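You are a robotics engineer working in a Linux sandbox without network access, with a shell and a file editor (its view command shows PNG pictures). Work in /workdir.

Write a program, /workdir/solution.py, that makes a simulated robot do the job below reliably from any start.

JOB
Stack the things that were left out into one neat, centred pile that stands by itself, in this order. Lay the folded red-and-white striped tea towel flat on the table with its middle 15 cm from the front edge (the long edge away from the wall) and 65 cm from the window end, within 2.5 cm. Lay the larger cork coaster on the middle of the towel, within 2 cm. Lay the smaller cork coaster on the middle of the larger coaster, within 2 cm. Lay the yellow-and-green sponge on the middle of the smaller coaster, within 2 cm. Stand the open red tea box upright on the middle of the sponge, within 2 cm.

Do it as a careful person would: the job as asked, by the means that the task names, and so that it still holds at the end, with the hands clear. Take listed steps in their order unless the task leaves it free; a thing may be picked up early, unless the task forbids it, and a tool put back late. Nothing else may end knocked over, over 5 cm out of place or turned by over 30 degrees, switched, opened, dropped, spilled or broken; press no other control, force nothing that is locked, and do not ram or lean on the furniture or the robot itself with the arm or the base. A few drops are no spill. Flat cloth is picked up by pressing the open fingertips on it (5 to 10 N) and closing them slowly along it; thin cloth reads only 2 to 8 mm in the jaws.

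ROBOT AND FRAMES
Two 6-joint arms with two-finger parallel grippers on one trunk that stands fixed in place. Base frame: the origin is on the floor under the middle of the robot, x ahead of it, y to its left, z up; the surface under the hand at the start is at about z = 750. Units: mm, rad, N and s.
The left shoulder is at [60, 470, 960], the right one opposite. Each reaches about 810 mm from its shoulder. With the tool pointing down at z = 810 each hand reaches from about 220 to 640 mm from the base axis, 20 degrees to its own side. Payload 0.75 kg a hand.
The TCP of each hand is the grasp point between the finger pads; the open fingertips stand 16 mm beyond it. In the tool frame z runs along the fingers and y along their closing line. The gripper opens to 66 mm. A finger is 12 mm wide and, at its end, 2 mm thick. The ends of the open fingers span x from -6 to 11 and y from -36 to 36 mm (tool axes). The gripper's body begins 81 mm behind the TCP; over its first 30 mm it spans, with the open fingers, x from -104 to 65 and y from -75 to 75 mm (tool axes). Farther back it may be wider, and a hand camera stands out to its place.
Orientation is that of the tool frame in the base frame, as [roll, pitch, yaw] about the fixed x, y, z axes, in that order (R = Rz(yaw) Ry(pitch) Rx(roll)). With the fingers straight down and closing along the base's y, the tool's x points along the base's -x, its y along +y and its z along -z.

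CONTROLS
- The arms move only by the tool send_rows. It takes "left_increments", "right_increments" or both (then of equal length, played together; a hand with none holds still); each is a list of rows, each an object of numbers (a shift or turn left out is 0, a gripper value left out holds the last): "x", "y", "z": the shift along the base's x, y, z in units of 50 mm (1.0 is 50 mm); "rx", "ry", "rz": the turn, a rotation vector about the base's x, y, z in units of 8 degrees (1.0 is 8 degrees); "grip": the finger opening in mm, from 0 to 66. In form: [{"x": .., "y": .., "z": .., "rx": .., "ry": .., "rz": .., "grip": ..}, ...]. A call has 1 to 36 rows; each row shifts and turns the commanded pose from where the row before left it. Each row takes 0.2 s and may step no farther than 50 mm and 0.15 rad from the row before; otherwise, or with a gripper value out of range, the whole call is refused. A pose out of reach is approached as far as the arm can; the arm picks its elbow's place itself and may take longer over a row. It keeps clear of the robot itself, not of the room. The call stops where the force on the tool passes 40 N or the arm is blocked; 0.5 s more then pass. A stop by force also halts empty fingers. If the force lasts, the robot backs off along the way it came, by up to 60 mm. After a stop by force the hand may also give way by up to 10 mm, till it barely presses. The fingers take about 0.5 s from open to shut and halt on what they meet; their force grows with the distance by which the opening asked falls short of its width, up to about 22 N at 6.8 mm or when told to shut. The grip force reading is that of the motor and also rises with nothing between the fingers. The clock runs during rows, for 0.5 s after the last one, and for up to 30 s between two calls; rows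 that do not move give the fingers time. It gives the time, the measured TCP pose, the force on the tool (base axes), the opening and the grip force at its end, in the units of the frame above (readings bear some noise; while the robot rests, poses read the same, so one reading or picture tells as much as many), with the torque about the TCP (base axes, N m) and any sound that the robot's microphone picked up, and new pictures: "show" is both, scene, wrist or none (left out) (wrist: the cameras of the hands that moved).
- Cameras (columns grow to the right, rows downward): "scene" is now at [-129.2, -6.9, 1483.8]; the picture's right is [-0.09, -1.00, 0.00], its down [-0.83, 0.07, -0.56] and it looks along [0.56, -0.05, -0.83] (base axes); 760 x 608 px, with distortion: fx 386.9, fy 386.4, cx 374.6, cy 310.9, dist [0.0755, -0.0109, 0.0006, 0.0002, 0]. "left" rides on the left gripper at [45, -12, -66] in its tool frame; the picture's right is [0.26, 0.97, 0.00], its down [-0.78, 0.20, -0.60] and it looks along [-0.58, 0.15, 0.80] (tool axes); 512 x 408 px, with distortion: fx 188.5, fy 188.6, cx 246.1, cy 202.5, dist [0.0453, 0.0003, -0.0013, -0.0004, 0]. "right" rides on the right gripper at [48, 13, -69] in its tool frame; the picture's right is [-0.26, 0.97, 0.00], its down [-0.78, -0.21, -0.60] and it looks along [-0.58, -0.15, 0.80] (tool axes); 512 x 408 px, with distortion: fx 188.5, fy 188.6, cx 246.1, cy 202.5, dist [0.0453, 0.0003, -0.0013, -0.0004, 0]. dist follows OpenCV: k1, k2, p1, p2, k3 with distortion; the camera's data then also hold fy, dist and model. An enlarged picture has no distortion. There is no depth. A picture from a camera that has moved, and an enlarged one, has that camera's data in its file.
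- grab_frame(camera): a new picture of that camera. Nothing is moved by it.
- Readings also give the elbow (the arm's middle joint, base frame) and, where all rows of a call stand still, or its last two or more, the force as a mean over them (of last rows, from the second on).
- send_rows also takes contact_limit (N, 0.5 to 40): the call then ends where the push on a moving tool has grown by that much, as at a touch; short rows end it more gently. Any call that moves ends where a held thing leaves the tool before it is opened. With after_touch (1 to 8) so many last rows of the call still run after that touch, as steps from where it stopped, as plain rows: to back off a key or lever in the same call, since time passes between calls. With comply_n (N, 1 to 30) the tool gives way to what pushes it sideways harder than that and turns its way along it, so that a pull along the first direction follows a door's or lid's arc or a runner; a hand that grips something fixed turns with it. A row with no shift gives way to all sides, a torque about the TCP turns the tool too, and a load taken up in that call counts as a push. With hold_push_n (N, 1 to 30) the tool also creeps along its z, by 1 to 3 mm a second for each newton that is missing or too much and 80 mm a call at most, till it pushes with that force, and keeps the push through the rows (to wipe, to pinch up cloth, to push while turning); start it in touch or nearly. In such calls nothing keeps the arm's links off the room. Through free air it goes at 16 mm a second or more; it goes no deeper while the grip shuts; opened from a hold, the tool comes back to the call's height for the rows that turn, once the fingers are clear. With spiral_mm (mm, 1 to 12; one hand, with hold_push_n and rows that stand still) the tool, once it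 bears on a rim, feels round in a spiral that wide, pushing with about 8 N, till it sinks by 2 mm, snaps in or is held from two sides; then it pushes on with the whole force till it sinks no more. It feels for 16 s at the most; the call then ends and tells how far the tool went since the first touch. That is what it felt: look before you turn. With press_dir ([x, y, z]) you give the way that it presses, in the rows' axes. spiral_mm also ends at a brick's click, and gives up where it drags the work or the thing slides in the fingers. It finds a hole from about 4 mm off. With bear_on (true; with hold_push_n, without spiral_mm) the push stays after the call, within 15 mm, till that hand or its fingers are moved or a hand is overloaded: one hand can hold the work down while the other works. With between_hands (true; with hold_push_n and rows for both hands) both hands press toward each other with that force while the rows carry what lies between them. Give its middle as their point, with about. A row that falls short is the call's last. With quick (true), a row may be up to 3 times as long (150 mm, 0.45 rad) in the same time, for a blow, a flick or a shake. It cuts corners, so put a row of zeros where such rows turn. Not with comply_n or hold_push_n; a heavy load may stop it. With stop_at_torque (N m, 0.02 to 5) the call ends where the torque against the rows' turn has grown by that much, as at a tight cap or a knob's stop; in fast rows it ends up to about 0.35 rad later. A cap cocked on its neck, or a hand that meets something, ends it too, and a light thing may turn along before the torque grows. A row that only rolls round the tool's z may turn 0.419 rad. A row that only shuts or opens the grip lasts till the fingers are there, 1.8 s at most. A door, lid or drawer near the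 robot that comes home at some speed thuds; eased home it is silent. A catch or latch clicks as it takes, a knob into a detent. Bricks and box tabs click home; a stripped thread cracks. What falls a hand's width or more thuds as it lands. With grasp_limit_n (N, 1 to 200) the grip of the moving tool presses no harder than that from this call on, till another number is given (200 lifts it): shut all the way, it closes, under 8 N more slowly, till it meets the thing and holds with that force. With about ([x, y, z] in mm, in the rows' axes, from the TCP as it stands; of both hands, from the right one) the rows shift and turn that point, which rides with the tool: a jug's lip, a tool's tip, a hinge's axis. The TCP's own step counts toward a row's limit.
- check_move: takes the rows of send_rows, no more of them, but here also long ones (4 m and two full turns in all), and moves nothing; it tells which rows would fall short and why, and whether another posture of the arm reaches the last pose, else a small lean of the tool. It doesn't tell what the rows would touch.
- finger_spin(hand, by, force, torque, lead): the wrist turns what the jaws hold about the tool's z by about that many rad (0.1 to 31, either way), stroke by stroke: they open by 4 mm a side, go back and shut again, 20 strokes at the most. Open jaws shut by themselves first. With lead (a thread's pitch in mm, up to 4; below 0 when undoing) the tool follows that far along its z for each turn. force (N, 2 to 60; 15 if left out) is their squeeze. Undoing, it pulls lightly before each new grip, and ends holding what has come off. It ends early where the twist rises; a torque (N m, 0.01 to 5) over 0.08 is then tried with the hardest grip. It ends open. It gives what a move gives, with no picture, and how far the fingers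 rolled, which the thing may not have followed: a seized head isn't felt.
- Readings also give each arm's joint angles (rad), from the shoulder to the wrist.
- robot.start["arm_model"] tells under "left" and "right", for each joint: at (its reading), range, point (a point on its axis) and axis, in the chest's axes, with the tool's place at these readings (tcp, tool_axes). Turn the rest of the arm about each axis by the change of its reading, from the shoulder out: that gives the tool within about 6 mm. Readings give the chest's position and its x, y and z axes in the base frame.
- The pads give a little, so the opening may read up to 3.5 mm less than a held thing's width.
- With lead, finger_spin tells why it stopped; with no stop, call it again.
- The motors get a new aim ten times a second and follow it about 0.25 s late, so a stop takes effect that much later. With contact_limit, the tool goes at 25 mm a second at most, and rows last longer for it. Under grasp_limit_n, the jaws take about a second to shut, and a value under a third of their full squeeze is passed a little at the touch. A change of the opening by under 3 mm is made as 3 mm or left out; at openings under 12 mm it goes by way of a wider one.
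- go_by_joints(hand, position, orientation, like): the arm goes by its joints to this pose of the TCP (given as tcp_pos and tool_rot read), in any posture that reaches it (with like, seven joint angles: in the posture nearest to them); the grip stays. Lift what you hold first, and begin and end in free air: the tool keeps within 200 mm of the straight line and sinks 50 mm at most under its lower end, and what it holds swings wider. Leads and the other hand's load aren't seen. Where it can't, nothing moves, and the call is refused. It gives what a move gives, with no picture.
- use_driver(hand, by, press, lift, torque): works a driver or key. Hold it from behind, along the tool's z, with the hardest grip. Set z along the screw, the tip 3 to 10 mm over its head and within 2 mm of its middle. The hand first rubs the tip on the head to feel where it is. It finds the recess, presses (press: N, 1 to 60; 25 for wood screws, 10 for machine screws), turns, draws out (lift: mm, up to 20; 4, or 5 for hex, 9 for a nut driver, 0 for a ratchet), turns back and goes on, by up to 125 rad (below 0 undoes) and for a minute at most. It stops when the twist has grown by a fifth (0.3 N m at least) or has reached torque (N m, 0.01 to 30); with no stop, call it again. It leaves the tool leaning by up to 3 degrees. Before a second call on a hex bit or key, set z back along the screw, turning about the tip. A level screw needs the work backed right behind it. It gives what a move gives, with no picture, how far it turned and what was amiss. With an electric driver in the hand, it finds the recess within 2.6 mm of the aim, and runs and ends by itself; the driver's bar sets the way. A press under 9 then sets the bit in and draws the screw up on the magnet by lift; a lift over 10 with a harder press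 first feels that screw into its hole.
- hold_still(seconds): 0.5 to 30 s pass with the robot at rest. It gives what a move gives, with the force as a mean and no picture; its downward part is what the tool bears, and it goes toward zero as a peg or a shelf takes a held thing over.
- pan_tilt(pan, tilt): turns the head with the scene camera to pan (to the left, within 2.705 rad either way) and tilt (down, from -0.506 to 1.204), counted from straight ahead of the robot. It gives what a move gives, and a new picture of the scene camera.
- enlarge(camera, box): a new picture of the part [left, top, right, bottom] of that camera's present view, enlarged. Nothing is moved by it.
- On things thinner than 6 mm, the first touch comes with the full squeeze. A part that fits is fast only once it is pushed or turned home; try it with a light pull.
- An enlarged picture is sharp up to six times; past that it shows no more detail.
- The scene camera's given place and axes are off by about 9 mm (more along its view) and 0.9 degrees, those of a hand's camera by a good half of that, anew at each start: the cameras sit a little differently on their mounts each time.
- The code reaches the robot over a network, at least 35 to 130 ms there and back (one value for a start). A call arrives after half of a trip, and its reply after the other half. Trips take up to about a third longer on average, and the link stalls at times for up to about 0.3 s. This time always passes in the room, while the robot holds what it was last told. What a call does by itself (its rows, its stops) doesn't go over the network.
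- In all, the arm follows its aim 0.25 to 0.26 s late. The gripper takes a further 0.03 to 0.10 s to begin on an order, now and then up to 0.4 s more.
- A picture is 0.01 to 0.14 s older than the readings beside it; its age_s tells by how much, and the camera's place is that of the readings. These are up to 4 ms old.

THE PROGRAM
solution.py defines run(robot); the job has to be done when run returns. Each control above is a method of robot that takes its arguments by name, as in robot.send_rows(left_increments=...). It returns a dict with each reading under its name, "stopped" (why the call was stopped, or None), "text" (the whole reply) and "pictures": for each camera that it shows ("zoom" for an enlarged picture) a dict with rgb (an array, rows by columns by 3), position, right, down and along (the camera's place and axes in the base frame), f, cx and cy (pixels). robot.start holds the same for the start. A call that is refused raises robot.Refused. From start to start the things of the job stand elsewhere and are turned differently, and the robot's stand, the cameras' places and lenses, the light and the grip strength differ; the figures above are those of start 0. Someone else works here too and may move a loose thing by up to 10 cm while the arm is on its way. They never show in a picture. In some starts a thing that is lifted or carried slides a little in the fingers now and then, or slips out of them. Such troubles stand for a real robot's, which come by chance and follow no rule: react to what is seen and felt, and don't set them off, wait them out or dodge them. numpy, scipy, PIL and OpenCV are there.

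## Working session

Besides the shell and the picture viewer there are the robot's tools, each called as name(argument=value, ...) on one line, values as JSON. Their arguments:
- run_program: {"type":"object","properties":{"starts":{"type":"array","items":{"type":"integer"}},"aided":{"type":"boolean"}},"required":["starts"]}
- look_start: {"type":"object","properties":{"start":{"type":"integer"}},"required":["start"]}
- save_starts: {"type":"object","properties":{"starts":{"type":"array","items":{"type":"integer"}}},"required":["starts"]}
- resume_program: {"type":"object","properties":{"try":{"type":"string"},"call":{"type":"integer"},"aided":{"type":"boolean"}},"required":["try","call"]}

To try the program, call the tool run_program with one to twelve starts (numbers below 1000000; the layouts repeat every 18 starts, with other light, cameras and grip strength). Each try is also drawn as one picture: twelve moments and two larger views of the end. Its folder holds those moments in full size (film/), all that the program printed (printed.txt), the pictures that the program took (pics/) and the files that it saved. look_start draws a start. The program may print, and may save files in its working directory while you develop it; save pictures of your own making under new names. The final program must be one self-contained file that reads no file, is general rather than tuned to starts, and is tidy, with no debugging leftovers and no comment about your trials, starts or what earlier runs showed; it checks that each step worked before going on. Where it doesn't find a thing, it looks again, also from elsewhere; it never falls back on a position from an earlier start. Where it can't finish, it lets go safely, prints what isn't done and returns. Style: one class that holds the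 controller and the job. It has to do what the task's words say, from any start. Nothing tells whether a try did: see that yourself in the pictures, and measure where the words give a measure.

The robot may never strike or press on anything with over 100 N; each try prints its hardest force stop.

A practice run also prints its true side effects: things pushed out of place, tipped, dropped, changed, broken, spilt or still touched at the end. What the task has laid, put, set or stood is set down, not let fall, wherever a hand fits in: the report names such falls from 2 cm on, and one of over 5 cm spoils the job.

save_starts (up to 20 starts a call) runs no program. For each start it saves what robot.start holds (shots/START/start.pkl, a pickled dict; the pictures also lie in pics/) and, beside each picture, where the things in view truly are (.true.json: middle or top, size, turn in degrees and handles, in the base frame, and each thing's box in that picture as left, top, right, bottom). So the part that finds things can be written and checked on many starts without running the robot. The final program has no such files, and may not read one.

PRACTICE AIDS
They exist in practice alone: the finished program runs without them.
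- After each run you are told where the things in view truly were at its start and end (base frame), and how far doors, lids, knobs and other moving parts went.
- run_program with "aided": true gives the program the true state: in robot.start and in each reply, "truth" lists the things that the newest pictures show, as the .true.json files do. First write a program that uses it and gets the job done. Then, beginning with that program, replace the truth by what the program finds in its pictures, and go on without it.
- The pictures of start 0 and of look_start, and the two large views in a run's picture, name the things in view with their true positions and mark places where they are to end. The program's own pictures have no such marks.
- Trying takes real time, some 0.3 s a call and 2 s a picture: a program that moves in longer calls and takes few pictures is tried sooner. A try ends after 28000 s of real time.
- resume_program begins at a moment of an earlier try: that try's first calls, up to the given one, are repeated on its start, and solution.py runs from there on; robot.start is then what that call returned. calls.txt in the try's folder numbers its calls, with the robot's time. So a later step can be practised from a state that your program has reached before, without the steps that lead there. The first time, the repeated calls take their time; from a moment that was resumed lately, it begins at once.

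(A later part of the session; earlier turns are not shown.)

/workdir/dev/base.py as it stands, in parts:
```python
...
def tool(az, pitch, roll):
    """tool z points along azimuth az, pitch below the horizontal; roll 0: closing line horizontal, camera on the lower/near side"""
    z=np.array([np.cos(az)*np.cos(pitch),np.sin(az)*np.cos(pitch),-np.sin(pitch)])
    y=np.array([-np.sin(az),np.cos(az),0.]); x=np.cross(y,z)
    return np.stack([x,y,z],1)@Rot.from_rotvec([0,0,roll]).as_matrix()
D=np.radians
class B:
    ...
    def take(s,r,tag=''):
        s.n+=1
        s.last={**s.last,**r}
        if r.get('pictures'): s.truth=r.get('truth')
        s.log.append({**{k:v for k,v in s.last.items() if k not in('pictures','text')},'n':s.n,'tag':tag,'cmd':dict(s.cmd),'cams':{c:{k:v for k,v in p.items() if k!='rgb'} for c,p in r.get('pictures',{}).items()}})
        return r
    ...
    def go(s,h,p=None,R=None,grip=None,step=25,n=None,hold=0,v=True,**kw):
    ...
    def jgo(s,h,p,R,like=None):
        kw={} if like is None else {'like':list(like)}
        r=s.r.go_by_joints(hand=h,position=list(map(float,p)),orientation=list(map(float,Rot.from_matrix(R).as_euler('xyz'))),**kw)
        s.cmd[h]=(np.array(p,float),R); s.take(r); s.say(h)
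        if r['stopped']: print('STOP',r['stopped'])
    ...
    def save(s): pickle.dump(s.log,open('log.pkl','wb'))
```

View /workdir/pics/s.png

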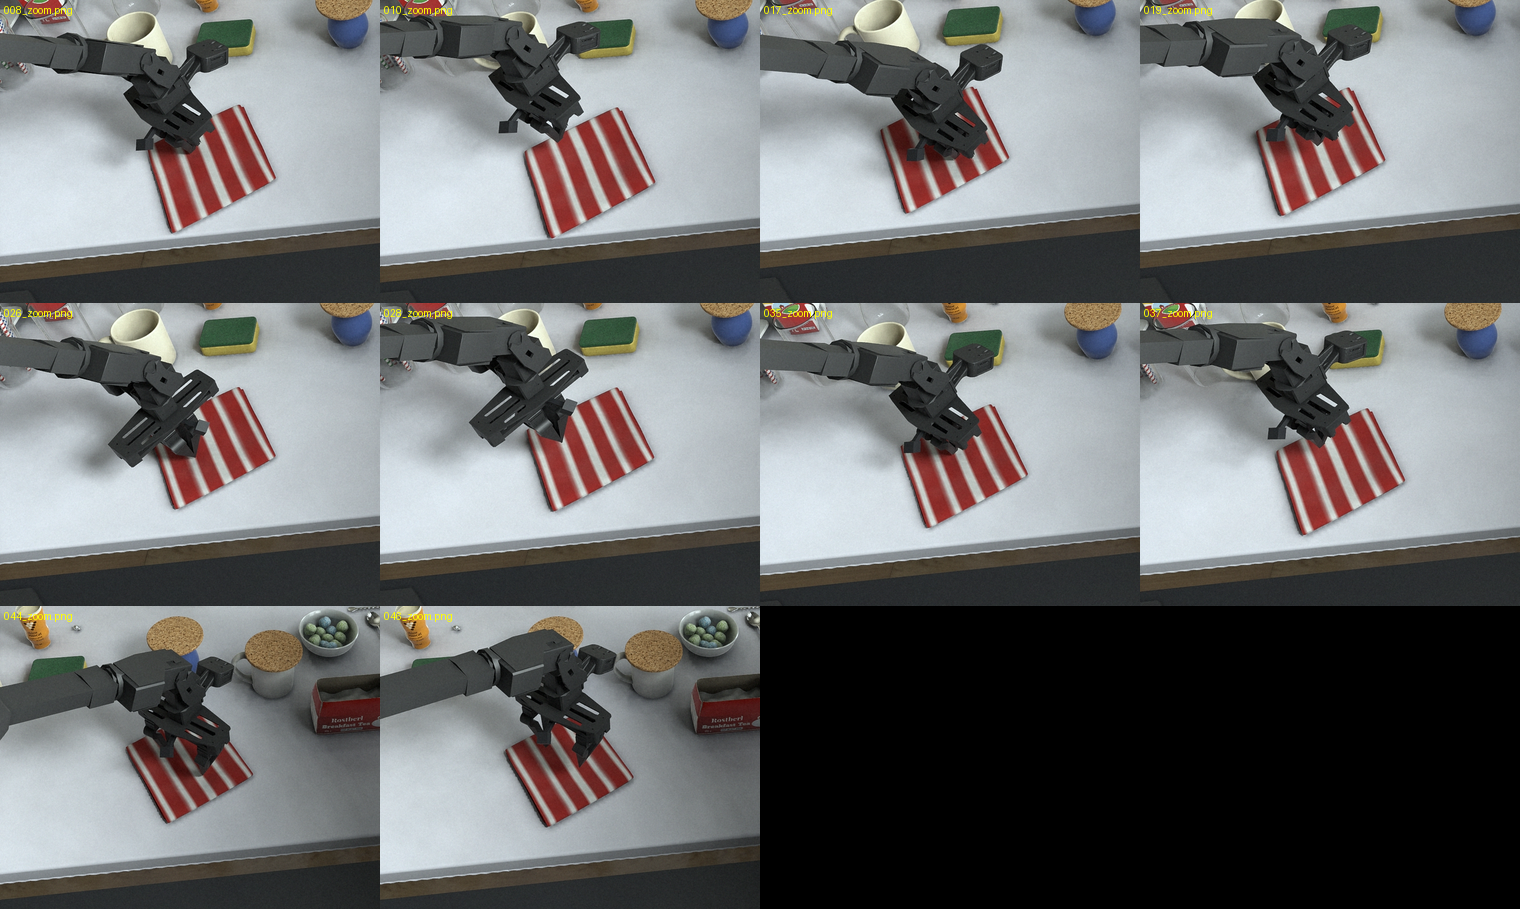

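```bash
cd /workdir; cat >> dev/base.py <<'EOF'

SG={'left':-1,'right':1}
M=np.array([[0,0,1],[0,1,0],[-1,0,0.]])
L1=np.hypot(59.55,300); DL=np.arctan2(59.55,300); L2=300.; L3=199.7
LIM=np.array([[-3.054,3.054],[-1.815,1.221],[0.035,3.106],[-3.054,3.054],[-1.832,2.199],[-3.054,3.054]])
def rx(a): return Rot.from_rotvec([a,0,0]).as_matrix()
def ry(a): return Rot.from_rotvec([0,a,0]).as_matrix()
def rz(a): return Rot.from_rotvec([0,0,a]).as_matrix()
def fk(h,q):
    s=SG[h]; S=np.array([60,-470*s,960.]); A=rz(s*q[0]); E=S+A@ry(q[1]+DL)@[0,0,L1]
    F=A@ry(q[1]+q[2]-np.pi/2); W=E+F[:,0]*L2; R=F@rx(s*q[3])@ry(q[4])@rx(s*q[5])@M
    return W+L3*R[:,2],R
def ik(h,p,R):
    s=SG[h]; w=p-L3*R[:,2]-[60,-470*s,960.]; yaw=np.arctan2(w[1],w[0]); r=np.hypot(w[0],w[1]); d=np.hypot(r,w[2])
    if d>L1+L2-0.5: return []
    el=np.arctan2(w[2],r); a=np.arccos((L1**2+d*d-L2**2)/(2*L1*d)); bb=np.arccos((L2**2+d*d-L1**2)/(2*L2*d))
    q2=np.pi/2-el-a-DL; phi=bb-el; G=(rz(yaw)@ry(phi)).T@R@M.T
    out=[]
    for sg in(1,-1):
        q5=sg*np.arccos(np.clip(G[0,0],-1,1)); q4=np.arctan2(sg*G[1,0],-sg*G[2,0]); q6=np.arctan2(sg*G[0,1],sg*G[0,2])
        out.append(np.array([s*yaw,q2,phi-q2+np.pi/2,s*q4,q5,s*q6]))
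    return out
def q6(l,h): return np.delete(np.array(l[h+'_joint angles']),2)
def iknear(h,p,R,q0): return min(ik(h,p,R),key=lambda q:np.abs(q-q0).sum())
def jac(h,q):
    p,R=fk(h,q); J=[]
    for i in range(6):
        qq=q.copy(); qq[i]+=1e-5; a,A=fk(h,qq); J.append(np.r_[(a-p)/1000,Rot.from_matrix(A@R.T).as_rotvec()]/1e-5)
    return np.array(J).T
EOF
python3 - <<'EOF'
import sys; sys.path.insert(0,'/workdir/dev')
from base import *
L=pickle.load(open('runs/004_start0/log.pkl','rb'))
for l in L[::9]+L[-1:]:
    for h in('left','right'):
        q=q6(l,h); p,R=fk(h,q); Rm=Rot.from_euler('xyz',l[h+'_tool_rot']).as_matrix()
        print(h,p-l[h+'_tcp_pos'],np.degrees(Rot.from_matrix(R@Rm.T).as_rotvec()),np.degrees(iknear(h,np.array(l[h+'_tcp_pos']),Rm,q)-q))
EOF
cat > solution.py <<'EOF'
import sys; sys.path.insert(0,'/workdir/dev')
from base import *
def run(robot):
    b=B(robot); rng=np.random.default_rng(0)
    b.go('right',[320,-420,1070],tool(0,D(90),0),v=False)
    for p,R in(([400,50,900],tool(D(-40),D(90),0)),([560,240,900],tool(D(-20),D(80),0)),([520,-60,940],tool(D(-49),D(20),D(90))),([370,80,900],tool(D(-49),D(25),D(90)))):
        q=[q for q in ik('left',np.array(p,float),R) if abs(q[3])<1.6][0]
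        b.jgo('left',p,R,like=np.insert(q,2,0)); b.log[-1]['tag']='jgo'
        b.take(robot.hold_still(seconds=1),'hold')
        for i in range(14):
            b.go('left',np.array(p)+rng.uniform(-25,25,3),v=False,step=12); b.log[-1]['tag']='move'
            if i%5==4:
                for k in range(3): b.take(robot.hold_still(seconds=1.5),'hold')
    b.save()
EOF
```

```text
left [-0.2 -0.2  0.5] [-0.  0. -0.] [-0.   0.   0.1 -0.  -0.1 -0. ]
right [-0.2 -0.2  0.1] [ 0.  0. -0.] [ 0.  0. -0. -0. -0.  0.]
left [ 0.4  0.2 -0. ] [ 0.  -0.1 -0.1] [ 0.  -0.   0.   0.   0.   0.1]
right [0.1 0.1 0.3] [-0.   0.   0.1] [-0.  -0.   0.1  0.  -0.1  0. ]
left [-0.3  0.1 -0.3] [ 0.   0.1 -0.2] [-0.  -0.  -0.  -0.  -0.   0.2]
right [-0.1 -0.3 -0. ] [-0.   0.1  0.1] [ 0.  -0.1  0.   0.  -0.1  0.1]
left [-0.3  0.  -0.2] [ 0.1  0.1 -0.1] [-0.  -0.   0.   0.  -0.1  0.1]
right [-0.4 -0.3 -0.4] [-0.   0.1  0.1] [ 0.   0.  -0.1  0.  -0.   0.1]
left [-0.3 -0.   0.4] [-0.1  0.1 -0.2] [ 0.   0.   0.  -0.1 -0.1  0.2]
right [-0.3 -0.1 -0.4] [-0.   0.1  0.1] [ 0.  -0.  -0.1 -0.  -0.   0.1]
left [ 0.1 -0.   0.1] [ 0.1 -0.2  0. ] [0.  0.  0.  0.1 0.1 0.1]
right [-0.1  0.  -0.4] [-0.1  0.1  0.1] [-0.1 -0.  -0.   0.1 -0.  -0. ]
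left [-0.2  0.1  0.5] [-0.1 -0.2 -0. ] [ 0.   0.  -0.  -0.  -0.1  0.1]
right [ 0.1 -0.1 -0.1] [ 0.   0.  -0.1] [ 0.1 -0.   0.  -0.   0.   0. ]
```

run_program(starts=[1])

```text
start 1: the program ran to its end; ended at 137 s after 89 calls; force stops 0; side effects: coaster was let fall 5 cm into its place; picture: runs/007_start1/film.png
truly, at the start (base frame, mm): folded tea towel middle [327.0, 249.0, 758.0], turned -161.0 degrees; table top [630.0, 150.0, 750.0], turned -90.0 degrees; coaster middle [550.0, -100.0, 848.0], turned -90.0 degrees; coaster middle [600.0, 70.0, 853.0], turned -90.0 degrees; sponge middle [517.0, 289.0, 766.0]; tea box middle [394.0, -282.0, 789.0], turned -90.0 degrees; milk jug middle [618.0, 70.0, 800.0], turned 0.0 degrees; mug middle [560.0, -82.0, 797.0], turned 90.0 degrees; mug middle [570.0, 445.0, 797.0], turned 110.0 degrees
truly, at the end (base frame, mm): folded tea towel middle [327.0, 249.0, 758.0], turned -161.0 degrees; table top [630.0, 150.0, 750.0], turned -90.0 degrees; coaster middle [507.0, -75.0, 798.0], turned -126.0 degrees; coaster middle [600.0, 70.0, 853.0], turned -90.0 degrees; sponge middle [517.0, 289.0, 766.0]; tea box middle [394.0, -282.0, 789.0], turned -90.0 degrees; milk jug middle [618.0, 70.0, 800.0], turned 0.0 degrees; mug middle [560.0, -82.0, 797.0], turned 90.0 degrees; green ice cream ball middle [631.0, -188.0, 779.0], turned -50.0 degrees; blue ice cream ball middle [613.0, -220.0, 779.0], turned -10.0 degrees; green ice cream ball middle [668.0, -188.0, 779.0], turned -90.0 degrees; cocoa biscuit middle [605.0, -459.0, 761.0], turned -90.0 degrees; cocoa biscuit middle [605.0, -511.0, 761.0], turned -86.0 degrees; small bowl middle [650.0, -220.0, 773.0], turned -90.0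 degrees; green ice cream ball middle [650.0, -220.0, 767.0], turned -90.0 degrees; green ice cream ball middle [671.0, -208.0, 767.0], turned 30.0 degrees
2 l at [397.9  54.9 892.8] err [-2.1  4.9 -7.2] [1.2 0.9 0.2] F [-14.0, 16.9, -1.3] op 66.0 0.0 q [51 42 58  0 82 11]
24 l at [555.9 240.4 873.8] err [ -4.1   0.4 -26.2] [ 1.3  2.6 -0. ] F [21.4, -10.0, -1.8] op 66.0 0.0 q [25 39 68 -1 67  5]
46 l at [520.8 -58.2 932.9] err [ 0.8  1.8 -7.1] [0.8 0.8 0.2] F [2.2, -2.4, 6.8] op 66.0 0.0 q [ 49  43  74   1  -6 -91]
68 l at [370.   82.2 881. ] err [  0.    2.2 -19. ] [1.8 1.4 0.2] F [8.7, -9.7, -9.2] op 66.0 0.0 q [ 53  19 128   8 -30 -95]
```

```bash
cd /workdir; python3 - <<'EOF'
import sys,glob; sys.path.insert(0,'/workdir/dev')
from base import *
np.set_printoptions(precision=2)
L=pickle.load(open(sorted(glob.glob('runs/*/log.pkl'))[-1],'rb')); h='left'
E=[];T=[]
for a,l in zip(L,L[1:]):
    q=q6(l,h); qc=iknear(h,*l['cmd'][h],q); dq=q-q6(a,h)
    tau=jac(h,q).T@np.r_[l[h+'_wrist_force'],l[h+'_moment']]
    E.append(qc-q);T.append(tau)
    if l['n']<28 or 50<l['n']<76: print(l['n'],l['tag'][0],'dq',np.degrees(dq).round(1),'e',np.degrees(qc-q),'dp',(l['cmd'][h][0]-l[h+'_tcp_pos']).round(0))
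E=np.array(E);T=np.array(T)
for j in range(6):
    k,c=np.polyfit(E[:,j],T[:,j],1); print(j,k,c,np.degrees(np.std(T[:,j]-k*E[:,j]-c)/abs(k)))
EOF
```

```text
2 j dq [ 10.9  36.9 -27.6  -0.1  -8.4 -28.8] e [ 0.13 -0.38 -0.68  0.11 -0.51 -0.11] dp [ 2. -5.  7.]
3 h dq [ 0.   0.1 -0.1  0.  -0.2  0. ] e [ 0.13 -0.49 -0.57  0.11 -0.34 -0.11] dp [ 2. -4.  7.]
4 m dq [ 0.2  4.5 -4.   0.  -0.5 -0.1] e [ 0.1  -0.46 -0.44  0.11 -0.44  0.21] dp [ 2. -4.  7.]
5 m dq [ 0.8 -9.4 12.3  0.  -1.4  0.7] e [ 0.1  -2.95  0.28  0.11 -0.22  0.32] dp [ 0. -3. 25.]
6 m dq [-1.9  3.1 -5.4  0.   0.4 -1.9] e [-0.23 -0.13 -1.25  0.11  0.38 -0.01] dp [ 4. -2.  8.]
7 m dq [-1.7  3.4 -1.   0.  -2.  -1.7] e [-0.13 -0.42 -0.71  0.11 -0.27  0.09] dp [ 4. -3.  8.]
8 m dq [  2.6   7.3 -20.7   0.   13.1   2.6] e [ 0.21 -0.31 -0.84  0.11  0.1   0.37] dp [ 0. -3.  8.]
9 h dq [ 0.   0.  -0.1  0.   0.   0.1] e [ 0.21 -0.31 -0.73  0.11  0.1   0.32] dp [ 0. -3.  7.]
10 h dq [ 0.   0.1 -0.1  0.   0.   0. ] e [ 0.21 -0.43 -0.67  0.11  0.1   0.32] dp [ 0. -3.  8.]
11 h dq [0.1 0.  0.  0.  0.1 0. ] e [ 0.09 -0.43 -0.67  0.11 -0.02  0.32] dp [ 0. -3.  8.]
12 m dq [  0.  -12.1  27.5   0.  -13.5   0.1] e [ 0.15 -3.27  1.02  0.11 -0.81  0.25] dp [-0. -2. 24.]
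13 m dq [ 1.   3.4 -4.7  0.  -0.6  0.9] e [ 0.07 -0.46 -0.41  0.11 -0.24  0.3 ] dp [ 1. -3.  6.]
14 m dq [ 0.2 -2.2  2.   0.   1.8  0.2] e [-0.17 -3.38  0.75  0.11 -0.14  0.05] dp [ 1.  0. 27.]
15 m dq [ -1.1   4.  -14.3   0.    8.6  -1.1] e [-0.18 -0.96  0.23  0.11 -0.26  0.04] dp [1. 0. 8.]
16 m dq [-2.5  0.2  2.3  0.1 -2.7 -2.5] e [-0.14 -0.74  0.43 -0.   -0.51  0.03] dp [1. 1. 4.]
17 h dq [ 0.   0.   0.1  0.  -0.1  0. ] e [-0.14 -0.74  0.31 -0.   -0.4   0.03] dp [1. 0. 5.]
18 h dq [0. 0. 0. 0. 0. 0.] e [-0.14 -0.74  0.31 -0.   -0.4   0.03] dp [1. 0. 6.]
19 h dq [0.  0.1 0.1 0.  0.  0. ] e [-0.14 -0.85  0.2  -0.   -0.4   0.03] dp [ 1. -0.  6.]
20 m dq [ 1.8  0.6  3.3 -0.1 -4.2  1.8] e [ 0.19  0.   -0.75  0.11  0.09  0.41] dp [ 0. -4.  4.]
21 m dq [-0.2  0.   0.9  0.1  0.  -0.3] e [-0.17 -1.5  -0.58 -0.    0.51  0.11] dp [ 3. -1. 18.]
22 m dq [-0.3 -5.   5.4  0.   0.6 -0.2] e [-0.17 -3.15  0.   -0.    0.55  0.05] dp [ 2.  0. 28.]
23 m dq [ 1.3  0.4  0.6 -0.1 -2.7  1.4] e [ 0.14 -0.3  -0.52  0.11 -0.12  0.25] dp [ 0. -3.  5.]
24 j dq [-26.   -1.8   5.9  -1.  -12.   -5.7] e [-0.19 -2.71  0.04  0.14 -0.26 -0.06] dp [ 4. -0. 26.]
25 h dq [-0.1  0.   0.1  0.1 -0.2  0. ] e [-0.08 -2.71 -0.02  0.02 -0.09 -0.06] dp [ 4. -1. 26.]
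26 m dq [ 0.4 -0.1 -0.9  0.   0.   0.4] e [ 0.11 -0.65 -1.66 -0.08  0.42  0.15] dp [ 6. -4. 15.]
27 m dq [ 0.   2.8 -8.6  0.   4.9 -0.1] e [-0.04 -0.21 -1.18 -0.02  0.41  0.01] dp [ 3. -2.  8.]
51 m dq [ -0.1  -4.9   0.  -15.4   4.8  16. ] e [ 0.13 -3.09 -0.53 -0.75 -0.13  0.74] dp [ 1. -3. 42.]
52 m dq [  3.1  -4.2   7.4  33.7  -2.8 -32.8] e [ 0.1  -2.88  0.25 -0.7  -0.53  0.92] dp [-1. -2. 34.]
53 h dq [ 0.  -0.2  0.2  0.7  0.  -0.5] e [ 0.1  -2.71  0.02 -1.39 -0.53  1.37] dp [-0. -2. 33.]
54 h dq [ 0.1  0.   0.   0.  -0.1  0. ] e [-0.02 -2.71  0.02 -1.39 -0.47  1.37] dp [ 0. -1. 33.]
55 h dq [ 0.  -0.1  0.1  0.1  0.   0. ] e [-0.02 -2.59 -0.04 -1.45 -0.47  1.37] dp [ 0. -2. 32.]
56 m dq [ -0.9   8.3 -11.9  -9.6   1.6   9.1] e [-0.09 -0.33 -1.17 -1.02  0.25  1.02] dp [ 3. -3. 12.]
57 m dq [-1.4 -0.7  5.2 -5.4 -2.5  4.7] e [-0.31 -2.99 -0.19 -1.7  -0.27  1.7 ] dp [ 4. -1. 38.]
58 m dq [  2.3  -1.4  -3.7  15.4   5.7 -14.6] e [ 0.23 -2.93 -0.97  1.26  0.23 -0.87] dp [ 1. -5. 43.]
59 m dq [ 1.  -3.4  8.9  6.2 -6.  -5.4] e [ 0.3  -3.11  0.2  -0.07 -0.37  0.13] dp [-1. -3. 37.]
60 m dq [ 0.2  0.1  1.4 -1.2 -4.   1.4] e [ 0.23 -0.11 -0.5  -0.36 -0.19  0.33] dp [-1. -4.  5.]
61 h dq [ 0.   0.1  0.1  0.  -0.1  0. ] e [ 0.23 -0.17 -0.56 -0.36 -0.08  0.33] dp [-0. -4.  6.]
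62 h dq [ 0.   0.   0.  -0.1  0.   0. ] e [ 0.23 -0.17 -0.56 -0.24 -0.08  0.33] dp [-0. -4.  7.]
63 h dq [0.  0.1 0.  0.  0.  0. ] e [ 0.23 -0.28 -0.56 -0.24 -0.08  0.33] dp [ 0. -3.  8.]
64 m dq [ -1.8   1.3 -11.6 -15.3  10.6  14.8] e [ -0.35  -0.23  -1.49 -13.56   0.31  13.19] dp [ 5. -1. 12.]
65 m dq [  1.    0.2  12.4  11.8 -10.7 -11.7] e [ 0.4  -2.62 -0.29  0.67 -0.15 -0.47] dp [ 0. -6. 34.]
66 m dq [  0.5  -0.2  -9.4  12.2   9.5 -12.1] e [ 0.18 -2.44 -0.7  -0.81  0.06  0.95] dp [ 0. -4. 35.]
67 m dq [ 0.   3.7 -3.3 -6.  -1.8  6.1] e [-0.12 -0.2  -1.08 -2.34 -0.36  2.33] dp [ 4. -3. 13.]
68 j dq [  3.1 -26.5  56.   -0.7 -23.9   3. ] e [ 0.07 -2.33  0.23 -0.31 -0.26  0.31] dp [ 0. -2. 19.]
69 h dq [ 0.  -0.2  0.2  0.  -0.1  0. ] e [ 0.07 -2.1  -0.   -0.31 -0.15  0.31] dp [ 1. -3. 19.]
70 m dq [-0.9  3.8 -4.1 -2.4 -0.7  1.6] e [-0.29 -0.12 -0.8  -0.25 -0.29  0.26] dp [ 4. -3.  7.]
71 m dq [ 1.9 -5.2  6.   3.9  0.1 -2.4] e [ 0.13 -2.38  0.21  0.05 -0.05  0.01] dp [ 0. -2. 19.]
72 m dq [-3.3  2.2 -2.8 -6.3 -0.3  3.9] e [-0.14 -0.24 -0.56 -0.14 -0.3   0.21] dp [ 4. -2.  7.]
73 m dq [ 0.9 -3.7  3.8  2.   0.5 -1.2] e [ 0.29 -2.2   0.36  0.36  0.06 -0.2 ] dp [-2. -2. 17.]
74 m dq [-0.7  2.7 -6.5 -1.3  2.8  0.5] e [-0.31 -0.   -0.78 -0.41  0.02  0.47] dp [ 4. -2.  5.]
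75 h dq [ 0.   0.1 -0.2  0.   0.   0. ] e [-0.31 -0.12 -0.55 -0.41  0.02  0.47] dp [ 4. -2.  5.]
0 -109.58226158014848 -0.06576513388701653 0.3342629836356016
1 -68.39980364987258 -0.6013859964269992 2.0043109407500017
2 -226.59087534368174 -1.47637889648272 0.6716324630751547
3 -0.06142680855657916 -0.015615392828823649 109.69969250072509
4 82.71424233562318 0.4294336197282123 1.675935348351292
5 0.08085922450834124 -0.002474317659491114 31.624719991834407
```

```bash
cd /workdir; cat > solution.py <<'EOF'
import sys; sys.path.insert(0,'/workdir/dev')
from base import *
def run(robot):
    b=B(robot); rng=np.random.default_rng(0)
    b.go('right',[320,-420,1070],tool(0,D(90),0),v=False)
    for h,poses in(('left',(([400,50,1000],-40,90,0),([330,330,960],-20,90,0),([560,240,1010],-20,75,0),([520,-60,1060],-30,15,90),([370,80,1030],-49,15,90),([320,440,1070],0,90,0))),
                   ('right',(([400,-50,1000],40,90,0),([330,-300,960],20,90,0),([520,-120,1060],20,10,-90)))):
      for k,(p,az,pi,ro) in enumerate(poses):
        R=tool(D(az),D(pi),D(ro))
        q=[q for q in ik(h,np.array(p,float),R) if abs(q[3])<1.6][0]
        kw={'like':list(np.insert(q,2,0))}
        r=robot.go_by_joints(hand=h,position=p,orientation=list(map(float,Rot.from_matrix(R).as_euler('xyz'))),**kw); b.cmd[h]=(np.array(p,float),R); b.take(r,h)
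        if k==5: continue
        for i,(u,w) in enumerate(((-25,30),(10,-15),(-15,-30),(10,25),(-25,30),(10,-15))):
            e=np.array([p[0]-60,p[1]+470*SG[h],0.]); e/=np.linalg.norm(e)
            b.go(h,np.array(p)+e*u+[0,0,w]+np.cross([0,0,1],e)*rng.uniform(-15,15),v=False,step=12); b.log[-1]['tag']=h
        b.take(robot.hold_still(seconds=3),'hold'+h)
    b.save()
EOF
```

```text
(no output)
```

run_program(starts=[0,2,5,9,10], aided=true)

```text
start 0: the program ran to its end; ended at 127 s after 66 calls; force stops 0; side effects: none; picture: runs/008_start0/film.png
truly, at the start (base frame, mm): folded tea towel middle [289.0, 324.0, 758.0], turned 66.0 degrees; table top [580.0, 150.0, 750.0], turned -90.0 degrees; coaster middle [500.0, -100.0, 848.0], turned -90.0 degrees; coaster middle [550.0, 70.0, 853.0], turned -90.0 degrees; sponge middle [575.0, 260.0, 766.0]; tea box middle [395.0, -156.0, 789.0], turned -90.0 degrees; mug middle [510.0, -82.0, 797.0], turned 90.0 degrees; milk jug middle [568.0, 70.0, 800.0], turned 0.0 degrees; mug middle [520.0, 445.0, 797.0], turned 110.0 degrees; green ice cream ball middle [581.0, -188.0, 779.0], turned -50.0 degrees; blue ice cream ball middle [563.0, -220.0, 779.0], turned -10.0 degrees; blue ice cream ball middle [580.0, -208.0, 767.0], turned 110.0 degrees; green ice cream ball middle [578.0, -233.0, 767.0], turned 150.0 degrees; green ice cream ball middle [618.0, -188.0, 779.0], turned -90.0 degrees; small bowl middle [600.0, -220.0, 773.0], turned -90.0 degrees; green ice cream ball middle [600.0, -220.0, 767.0], turned -90.0 degrees
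truly, at the end (base frame, mm): folded tea towel middle [289.0, 324.0, 758.0], turned 66.0 degrees; table top [580.0, 150.0, 750.0], turned -90.0 degrees; coaster middle [500.0, -100.0, 848.0], turned -90.0 degrees; coaster middle [550.0, 70.0, 853.0], turned -90.0 degrees; sponge middle [575.0, 260.0, 766.0]; tea box middle [395.0, -156.0, 789.0], turned -90.0 degrees; mug middle [510.0, -82.0, 797.0], turned 90.0 degrees; green ice cream ball middle [581.0, -188.0, 779.0], turned -50.0 degrees; blue ice cream ball middle [563.0, -220.0, 779.0], turned -10.0 degrees; green ice cream ball middle [618.0, -188.0, 779.0], turned -90.0 degrees; blue ice cream ball middle [580.0, -208.0, 767.0], turned 110.0 degrees; small bowl middle [600.0, -220.0, 773.0], turned -90.0 degrees; milk jug middle [568.0, 70.0, 800.0], turned 0.0 degrees; green ice cream ball middle [600.0, -220.0, 767.0], turned -90.0 degrees; green ice cream ball middle [578.0, -233.0, 767.0], turned 150.0 degrees; blue ice cream ball middle [637.0, -221.0, 779.0], turned -130.0 degrees
truly, parts that move: syrup pump slides from 0 (shut) to 13 (open) mm: -0 at the start, -0 to -0 on the way, -0 at the end

start 2: the program ran to its end; ended at 122 s after 66 calls; force stops 0; side effects: none; picture: runs/008_start2/film.png
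truly, at the start (base frame, mm): folded tea towel middle [328.0, 298.0, 758.0], turned -69.0 degrees; table top [630.0, 150.0, 750.0], turned -90.0 degrees; coaster middle [550.0, -100.0, 848.0], turned -90.0 degrees; coaster middle [600.0, 70.0, 853.0], turned -90.0 degrees; sponge middle [554.0, 256.0, 766.0]; tea box middle [405.0, -192.0, 789.0], turned -90.0 degrees; mug middle [560.0, -82.0, 797.0], turned 90.0 degrees; blue ice cream ball middle [613.0, -220.0, 779.0], turned -10.0 degrees; green ice cream ball middle [631.0, -188.0, 779.0], turned -50.0 degrees; milk jug middle [618.0, 70.0, 800.0], turned 0.0 degrees; blue ice cream ball middle [630.0, -208.0, 767.0], turned 110.0 degrees; green ice cream ball middle [628.0, -233.0, 767.0], turned 150.0 degrees; small bowl middle [650.0, -220.0, 773.0], turned -90.0 degrees; green ice cream ball middle [668.0, -188.0, 779.0], turned -90.0 degrees; green ice cream ball middle [650.0, -221.0, 767.0], turned -90.0 degrees; green ice cream ball middle [649.0, -245.0, 767.0], turned -50.0 degrees
truly, at the end (base frame, mm): folded tea towel middle [328.0, 298.0, 758.0], turned -69.0 degrees; table top [630.0, 150.0, 750.0], turned -90.0 degrees; coaster middle [550.0, -100.0, 848.0], turned -90.0 degrees; coaster middle [600.0, 70.0, 853.0], turned -90.0 degrees; sponge middle [554.0, 256.0, 766.0]; tea box middle [405.0, -192.0, 789.0], turned -90.0 degrees; mug middle [560.0, -82.0, 797.0], turned 90.0 degrees; milk jug middle [618.0, 70.0, 800.0], turned 0.0 degrees; small bowl middle [650.0, -220.0, 773.0], turned -90.0 degrees; green ice cream ball middle [650.0, -221.0, 767.0], turned -90.0 degrees; mug middle [570.0, 445.0, 797.0], turned 110.0 degrees; paper straw middle [573.0, 631.0, 858.0], turned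 -84.0 degrees; paper straw middle [585.0, 635.0, 858.0], turned -50.0 degrees; paper straw middle [545.0, 680.0, 858.0], turned 145.0 degrees; tall glass middle [590.0, 550.0, 825.0], turned -90.0 degrees; paper straw middle [552.0, 686.0, 858.0], turned 134.0 degrees
truly, parts that move: window handle turns from 0 (shut) to 90 (open) degrees: 0 at the start, 0 to 0 on the way, 0 at the end; syrup pump slides from 0 (shut) to 13 (open) mm: -0 at the start, -0 to -0 on the way, -0 at the end

start 5: the program ran to its end; ended at 127 s after 66 calls; force stops 0; side effects: none; picture: runs/008_start5/film.png
truly, at the start (base frame, mm): folded tea towel middle [350.0, 365.0, 758.0], turned -118.0 degrees; table top [630.0, 150.0, 750.0], turned -90.0 degrees; coaster middle [550.0, -100.0, 848.0], turned -90.0 degrees; coaster middle [600.0, 70.0, 853.0], turned -90.0 degrees; sponge middle [595.0, 218.0, 766.0]; tea box middle [369.0, -362.0, 789.0], turned -90.0 degrees; mug middle [560.0, -82.0, 797.0], turned 90.0 degrees; blue ice cream ball middle [613.0, -220.0, 779.0], turned -10.0 degrees; green ice cream ball middle [631.0, -188.0, 779.0], turned -50.0 degrees; milk jug middle [618.0, 70.0, 800.0], turned 0.0 degrees; blue ice cream ball middle [630.0, -208.0, 767.0], turned 110.0 degrees; small bowl middle [650.0, -220.0, 773.0], turned -90.0 degrees; green ice cream ball middle [650.0, -221.0, 767.0], turned -90.0 degrees; green ice cream ball middle [668.0, -188.0, 779.0], turned -90.0 degrees; green ice cream ball middle [649.0, -245.0, 767.0], turned -50.0 degrees; green ice cream ball middle [671.0, -208.0, 767.0], turned 30.0 degrees
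truly, at the end (base frame, mm): folded tea towel middle [350.0, 365.0, 758.0], turned -118.0 degrees; table top [630.0, 150.0, 750.0], turned -90.0 degrees; coaster middle [550.0, -100.0, 848.0], turned -90.0 degrees; coaster middle [600.0, 70.0, 853.0], turned -90.0 degrees; sponge middle [595.0, 218.0, 766.0]; tea box middle [369.0, -362.0, 789.0], turned -90.0 degrees; mug middle [560.0, -82.0, 797.0], turned 90.0 degrees; small bowl middle [650.0, -220.0, 773.0], turned -90.0 degrees; milk jug middle [618.0, 70.0, 800.0], turned 0.0 degrees; green ice cream ball middle [650.0, -221.0, 767.0], turned -90.0 degrees; green ice cream ball middle [649.0, -245.0, 767.0], turned -50.0 degrees; green ice cream ball middle [668.0, -252.0, 779.0], turned -170.0 degrees; mug middle [570.0, 445.0, 797.0], turned 110.0 degrees; paper straw middle [573.0, 631.0, 858.0], turned -84.0 degrees; paper straw middle [545.0, 680.0, 858.0], turned 145.0 degrees; paper straw middle [585.0, 635.0, 858.0], turned -50.0 degrees
truly, parts that move: syrup pump slides from 0 (shut) to 13 (open) mm: -0 at the start, -0 to -0 on the way, -0 at the end

start 9: the program ran to its end; ended at 121 s after 66 calls; force stops 0; side effects: none; picture: runs/008_start9/film.png
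truly, at the start (base frame, mm): folded tea towel middle [412.0, 314.0, 758.0], turned -76.0 degrees; table top [680.0, 150.0, 750.0], turned -90.0 degrees; coaster middle [600.0, -100.0, 848.0], turned -90.0 degrees; coaster middle [650.0, 70.0, 853.0], turned -90.0 degrees; sponge middle [581.0, 247.0, 766.0]; tea box middle [335.0, -327.0, 789.0], turned -90.0 degrees; mug middle [610.0, -82.0, 797.0], turned 90.0 degrees; milk jug middle [668.0, 70.0, 800.0], turned 0.0 degrees; blue ice cream ball middle [663.0, -220.0, 779.0], turned -10.0 degrees; green ice cream ball middle [681.0, -188.0, 779.0], turned -50.0 degrees; blue ice cream ball middle [680.0, -208.0, 767.0], turned 110.0 degrees
truly, at the end (base frame, mm): folded tea towel middle [412.0, 314.0, 758.0], turned -76.0 degrees; table top [680.0, 150.0, 750.0], turned -90.0 degrees; coaster middle [600.0, -100.0, 848.0], turned -90.0 degrees; coaster middle [650.0, 70.0, 853.0], turned -90.0 degrees; sponge middle [581.0, 247.0, 766.0]; tea box middle [335.0, -327.0, 789.0], turned -90.0 degrees; mug middle [610.0, -82.0, 797.0], turned 90.0 degrees; milk jug middle [668.0, 70.0, 800.0], turned 0.0 degrees; small bowl middle [700.0, -220.0, 773.0], turned -90.0 degrees; green ice cream ball middle [718.0, -252.0, 779.0], turned -170.0 degrees; blue ice cream ball middle [737.0, -221.0, 779.0], turned -130.0 degrees; mug middle [620.0, 445.0, 797.0], turned 110.0 degrees; paper straw middle [623.0, 631.0, 858.0], turned -84.0 degrees; paper straw middle [595.0, 680.0, 858.0], turned 145.0 degrees; teaspoon middle [710.0, -335.0, 757.0], turned 6.0 degrees; paper straw middle [635.0, 635.0, 858.0], turned -50.0 degrees
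truly, parts that move: window handle turns from 0 (shut) to 90 (open) degrees: 0 at the start, 0 to 0 on the way, 0 at the end

start 10: the program ran to its end; ended at 127 s after 66 calls; force stops 0; side effects: none; picture: runs/008_start10/film.png
truly, at the start (base frame, mm): folded tea towel middle [402.0, 191.0, 758.0], turned 7.0 degrees; table top [680.0, 150.0, 750.0], turned -90.0 degrees; coaster middle [600.0, -100.0, 848.0], turned -90.0 degrees; coaster middle [650.0, 70.0, 853.0], turned -90.0 degrees; sponge middle [647.0, 310.0, 766.0]; tea box middle [454.0, -124.0, 789.0], turned -90.0 degrees; mug middle [610.0, -82.0, 797.0], turned 90.0 degrees; blue ice cream ball middle [663.0, -220.0, 779.0], turned -10.0 degrees; milk jug middle [668.0, 70.0, 800.0], turned 0.0 degrees; green ice cream ball middle [681.0, -188.0, 779.0], turned -50.0 degrees; small bowl middle [700.0, -220.0, 773.0], turned -90.0 degrees; green ice cream ball middle [700.0, -221.0, 767.0], turned -90.0 degrees; green ice cream ball middle [718.0, -188.0, 779.0], turned -90.0 degrees; green ice cream ball middle [699.0, -245.0, 767.0], turned -50.0 degrees
truly, at the end (base frame, mm): folded tea towel middle [402.0, 191.0, 758.0], turned 7.0 degrees; table top [680.0, 150.0, 750.0], turned -90.0 degrees; coaster middle [600.0, -100.0, 848.0], turned -90.0 degrees; coaster middle [650.0, 70.0, 853.0], turned -90.0 degrees; sponge middle [647.0, 310.0, 766.0]; tea box middle [454.0, -124.0, 789.0], turned -90.0 degrees; mug middle [610.0, -82.0, 797.0], turned 90.0 degrees; milk jug middle [668.0, 70.0, 800.0], turned 0.0 degrees; small bowl middle [700.0, -220.0, 773.0], turned -90.0 degrees; green ice cream ball middle [718.0, -252.0, 779.0], turned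 -170.0 degrees; blue ice cream ball middle [721.0, -233.0, 767.0], turned -10.0 degrees; mug middle [620.0, 445.0, 797.0], turned 110.0 degrees; paper straw middle [623.0, 631.0, 858.0], turned -84.0 degrees; paper straw middle [595.0, 680.0, 858.0], turned 145.0 degrees; paper straw middle [635.0, 635.0, 858.0], turned -50.0 degrees; tall glass middle [640.0, 550.0, 825.0], turned -90.0 degrees
```

```bash
cd /workdir
python3 - <<'EOF'
import sys,glob; sys.path.insert(0,'/workdir/dev')
from base import *
np.set_printoptions(precision=2)
import matplotlib
EOF
cat > dev/lag.py <<'EOF'
import sys,glob; sys.path.insert(0,'/workdir/dev')
from base import *
np.set_printoptions(precision=2)
def G(h,q):
    s=SG[h]; S=np.array([60,-470*s,960.]); A=rz(s*q[0]); E=S+A@ry(q[1]+DL)@[0,0,L1]
    F=A@ry(q[1]+q[2]-np.pi/2); W=E+F[:,0]*L2; F5=F@rx(s*q[3]); z=(F5@ry(q[4]))[:,0]
    pts=[((S+E)/2,1.0),((E+W)/2,0.9),(W+z*80,0.9)]
    g=np.array([0,0,-9.81e-3])
    t=lambda o,ax,ps: sum(np.cross(p-o,m*g)@ax for p,m in ps)
    return np.array([0,t(S,A[:,1],pts),t(E,A[:,1],pts[1:]),t(W,s*F[:,0],pts[2:]),t(W,F5[:,1],pts[2:]),0])
if __name__=='__main__':
  for f in sorted(glob.glob('/workdir/runs/008*/log.pkl')):
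    L=pickle.load(open(f,'rb'))
    for h in('left','right'):
        rows=[]
        for a,l in zip(L,L[1:]):
            if l['tag']!=h: continue
            q=q6(l,h); qc=iknear(h,*l['cmd'][h],q); rows.append((np.degrees(q-q6(a,h)),np.degrees(qc-q),G(h,q)))
        dq,e,g=map(np.array,zip(*rows)); out=''
        for j in range(6):
            out+=f' |j{j}'
            for s in(1,-1):
                m=(dq[:,j]*s>0.6)&(np.abs(e[:,j])<5)
                if m.sum()<3: out+=' -'; continue
                if j in(1,2):
                    k,c=np.polyfit(g[m,j],e[m,j],1); out+=f' {c:+.2f}{k:+.2f}G({np.std(e[m,j]-k*g[m,j]-c):.2f})'
                else: out+=f' {e[m,j].mean():+.2f}({e[m,j].std():.1f})'
        hd=[np.degrees(q6(l,h)-q6(a,h))[1:3] for a,l in zip(L,L[1:]) if l['tag']=='hold'+h]
        print(f[22:26],h[0],out,'creep',np.mean(hd,0))
  print(g.min(0),g.max(0))
EOF
python3 dev/lag.py
```

```text
Traceback (most recent call last):
  File "<stdin>", line 4, in <module>
ModuleNotFoundError: No module named 'matplotlib'
Traceback (most recent call last):
  File "/workdir/dev/lag.py", line 18, in <module>
    q=q6(l,h); qc=iknear(h,*l['cmd'][h],q); rows.append((np.degrees(q-q6(a,h)),np.degrees(qc-q),G(h,q)))
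                  ~~~~~~^^^^^^^^^^^^^^^^^^
  File "/workdir/dev/base.py", line 86, in iknear
    def iknear(h,p,R,q0): return min(ik(h,p,R),key=lambda q:np.abs(q-q0).sum())
                                 ~~~^^^^^^^^^^^^^^^^^^^^^^^^^^^^^^^^^^^^^^^^^^^
ValueError: min() iterable argument is empty
```

```bash
cd /workdir; sed -i "s/            q=q6(l,h); qc=iknear/            if not ik(h,*l['cmd'][h]): continue\n            q=q6(l,h); qc=iknear/" dev/lag.py; python3 dev/lag.py
```

```text
t0/l l  |j0 +0.19(0.1) -0.20(0.1) |j1 +0.48-0.08G(0.43) -0.55-0.25G(0.29) |j2 -0.71+0.19G(0.66) -0.94-0.03G(1.01) |j3 -0.09(0.4) -0.26(0.3) |j4 +0.12(0.2) -0.14(0.7) |j5 +0.32(0.3) +0.03(0.3) creep [ 0.09 -0.19]
t0/l r  |j0 +0.13(0.0) -0.14(0.1) |j1 -0.35+0.07G(0.45) -0.86-0.21G(0.27) |j2 +0.62-0.16G(0.72) -13.55+3.01G(1.19) |j3 -0.26(0.0) -0.42(0.2) |j4 +0.15(0.3) +0.01(0.8) |j5 +0.38(0.2) -0.03(0.2) creep [ 0.19 -0.32]
t10/ l  |j0 +0.19(0.1) -0.14(0.1) |j1 +0.32-0.04G(0.55) -0.84-0.22G(0.34) |j2 -0.82+0.20G(0.86) -0.07-0.17G(0.24) |j3 +0.20(0.4) -0.20(0.5) |j4 +0.03(0.2) -0.12(1.0) |j5 +0.30(0.3) -0.10(0.2) creep [ 0.19 -0.21]
t10/ r  |j0 +0.02(0.1) -0.22(0.1) |j1 -0.54+0.07G(0.37) -1.42-0.10G(0.26) |j2 +4.10-1.08G(0.84) -11.12+2.42G(1.11) |j3 -0.34(0.2) -0.67(0.3) |j4 +0.33(0.2) -0.07(0.8) |j5 +0.47(0.3) -0.04(0.2) creep [ 0.17 -0.29]
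t2/l l  |j0 +0.18(0.1) -0.16(0.1) |j1 +0.42-0.07G(0.34) -0.62-0.25G(0.27) |j2 -0.30+0.09G(0.65) -2.63+0.35G(0.83) |j3 +0.99(0.7) +0.02(0.5) |j4 +0.18(0.2) -0.16(0.6) |j5 +0.09(0.4) -0.46(0.5) creep [ 0.17 -0.28]
t2/l r  |j0 +0.15(0.1) -0.14(0.1) |j1 -0.68+0.13G(0.54) -1.33-0.13G(0.34) |j2 +2.34-0.63G(0.79) -2.48+0.33G(0.34) |j3 +0.35(0.1) +0.00(0.1) |j4 +0.22(0.3) +0.07(1.1) |j5 +0.05(0.1) -0.16(0.1) creep [ 0.15 -0.25]
t5/l l  |j0 +0.16(0.1) -0.16(0.1) |j1 -0.02-0.02G(0.47) -0.91-0.20G(0.36) |j2 +0.15-0.02G(0.68) +0.02-0.20G(0.21) |j3 -0.16(0.4) -0.38(0.3) |j4 +0.00(0.1) -0.15(0.8) |j5 +0.32(0.2) +0.04(0.3) creep [ 0.18 -0.24]
t5/l r  |j0 +0.08(0.1) -0.13(0.1) |j1 -0.53+0.09G(0.55) -0.96-0.18G(0.30) |j2 +2.41-0.63G(0.99) -2.49+0.36G(0.15) |j3 +0.05(0.2) -0.35(0.2) |j4 +0.16(0.1) -0.00(0.9) |j5 +0.39(0.2) -0.04(0.2) creep [ 0.15 -0.27]
t9/l l  |j0 +0.14(0.1) -0.22(0.1) |j1 -0.05-0.00G(0.52) -0.90-0.17G(0.35) |j2 -0.04-0.01G(0.91) -0.59-0.09G(0.33) |j3 -0.70(0.5) -0.84(0.4) |j4 +0.16(0.1) -0.13(0.9) |j5 +0.62(0.4) +0.20(0.6) creep [ 0.16 -0.23]
t9/l r  |j0 +0.11(0.1) -0.24(0.1) |j1 -0.45+0.08G(0.77) -1.25-0.15G(0.46) |j2 +2.31-0.65G(1.19) +6.10-1.70G(0.47) |j3 -0.14(0.0) -0.35(0.2) |j4 +0.27(0.1) +0.10(1.1) |j5 +0.27(0.1) -0.11(0.1) creep [ 0.17 -0.19]
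[ 0.    4.09  3.48 -0.   -0.04  0.  ] [0.   9.72 4.17 0.29 0.54 0.  ]
```

```bash
cd /workdir; python3 - <<'EOF'
import sys; sys.path.insert(0,'dev')
from lag import *
L=pickle.load(open('runs/008_start0/log.pkl','rb')); h='left'
for a,l in list(zip(L,L[1:]))[:41]:
    if not ik(h,*l['cmd'][h]): continue
    q=q6(l,h); qc=iknear(h,*l['cmd'][h],q)
    print(l['tag'][:1],round(l['t']-a['t'],1),np.degrees(q-q6(a,h))[[1,2,4]].round(1),np.degrees(qc-q)[[1,2,4]],G(h,q)[1].round(1))
EOF
```

```text
l 1.8 [ 31.1 -48.5  17.8] [-0.59 -0.49 -0.04] 9.5
l 1.4 [-4.8  6.2  0.3] [-3.03  0.5  -0.3 ] 9.1
l 1.6 [ 8.2 -9.8  0. ] [-0.72  0.03 -0.53] 9.7
l 1.2 [ -6.8  18.8 -10.1] [-3.19  0.91 -0.79] 9.3
l 1.5 [-15.9  31.6 -14.1] [-1.69 -2.46  1.32] 9.0
l 1.6 [ 7.6 -8.1 -1.1] [ 1.21 -4.64  2.26] 9.6
h 3.6 [ 0.1 -0.2  0. ] [ 1.1  -4.47  2.26] 9.6
l 2.4 [-49.8  79.5 -29.1] [-1.55  0.13 -0.21] 4.4
l 1.4 [-6.4  0.7  5.3] [-1.61 -0.01  0.33] 3.7
l 1.6 [ 7.5  0.1 -8. ] [ 0.22 -0.82 -0.29] 4.5
l 1.3 [-1.6  5.8 -3.4] [-1.42  0.16 -0.43] 4.1
l 1.8 [ -0.1 -11.   10.5] [-0.58 -0.9   0.43] 4.4
l 1.2 [-5.8  5.   0.9] [-1.59  0.03  0.33] 3.7
l 1.8 [ 7.8 -0.1 -8. ] [-0.01 -0.59 -0.28] 4.5
h 3.6 [ 0.1 -0.2 -0.1] [-0.13 -0.42 -0.22] 4.5
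l 2.0 [ 33.6 -58.6  10.5] [-0.42 -0.49 -0.3 ] 8.7
l 1.4 [-3.5  2.8  2.1] [-2.69  0.34 -0.32] 8.3
l 1.8 [ 6.  -4.1 -3.2] [-0.38 -0.66 -0.35] 8.9
l 1.2 [-3.3 11.3 -6.6] [-2.91  0.62 -0.55] 8.5
l 1.9 [  4.2 -20.4  14.4] [-0.27 -0.88  0.14] 8.9
l 1.4 [-6.9 13.1 -4.3] [-2.69  0.4  -0.72] 8.3
l 1.6 [ 6.  -3.9 -3.6] [-0.46 -0.63 -0.4 ] 8.9
h 3.6 [ 0.1 -0.1 -0.1] [-0.52 -0.52 -0.29] 8.9
l 2.3 [  5.    5.3 -49.8] [-0.49  0.04 -0.62] 9.7
l 1.4 [-4.1  5.3  0.6] [-2.94  0.28  0.05] 9.3
l 1.6 [ 6.9 -6.6 -0.8] [-0.21 -1.31 -0.38] 9.9
l 1.2 [-1.6  9.4  0.4] [-2.95  0.04  0.13] 9.6
l 1.9 [  0.7 -15.4   2.3] [-0.26 -1.25  0.08] 9.9
l 1.4 [-6.3 13.3 -2.8] [-2.97  0.11 -0.36] 9.3
l 1.7 [ 7.2 -7.  -0.7] [-0.4  -1.26 -0.3 ] 9.9
h 3.6 [ 0.1 -0.3 -0.1] [-0.45 -0.97 -0.25] 9.9
l 2.6 [-37.5  63.7 -46.8] [-2.01 -0.01 -0.15] 5.5
l 1.4 [-8.   2.2  5.2] [-1.76 -0.    0.2 ] 4.7
l 1.6 [ 9.3 -2.2 -7.6] [ 0.18 -0.98 -0.27] 5.6
l 1.2 [ 0.2  5.3 -4.2] [-1.9   0.05 -0.2 ] 5.3
l 1.9 [-2.7 -8.9 12. ] [-1.92 -0.8   0.24] 5.5
l 1.5 [-6.8  6.   0.1] [-1.77 -0.17 -0.01] 4.7
l 1.6 [ 9.4 -2.2 -8. ] [ 0.09 -1.17  0.02] 5.6
h 3.6 [ 0.1 -0.2 -0.1] [-0.02 -0.94  0.14] 5.6
l 3.1 [-21.5 -17.5 115.1] [-1.22 -0.79  0.21] 3.2
```

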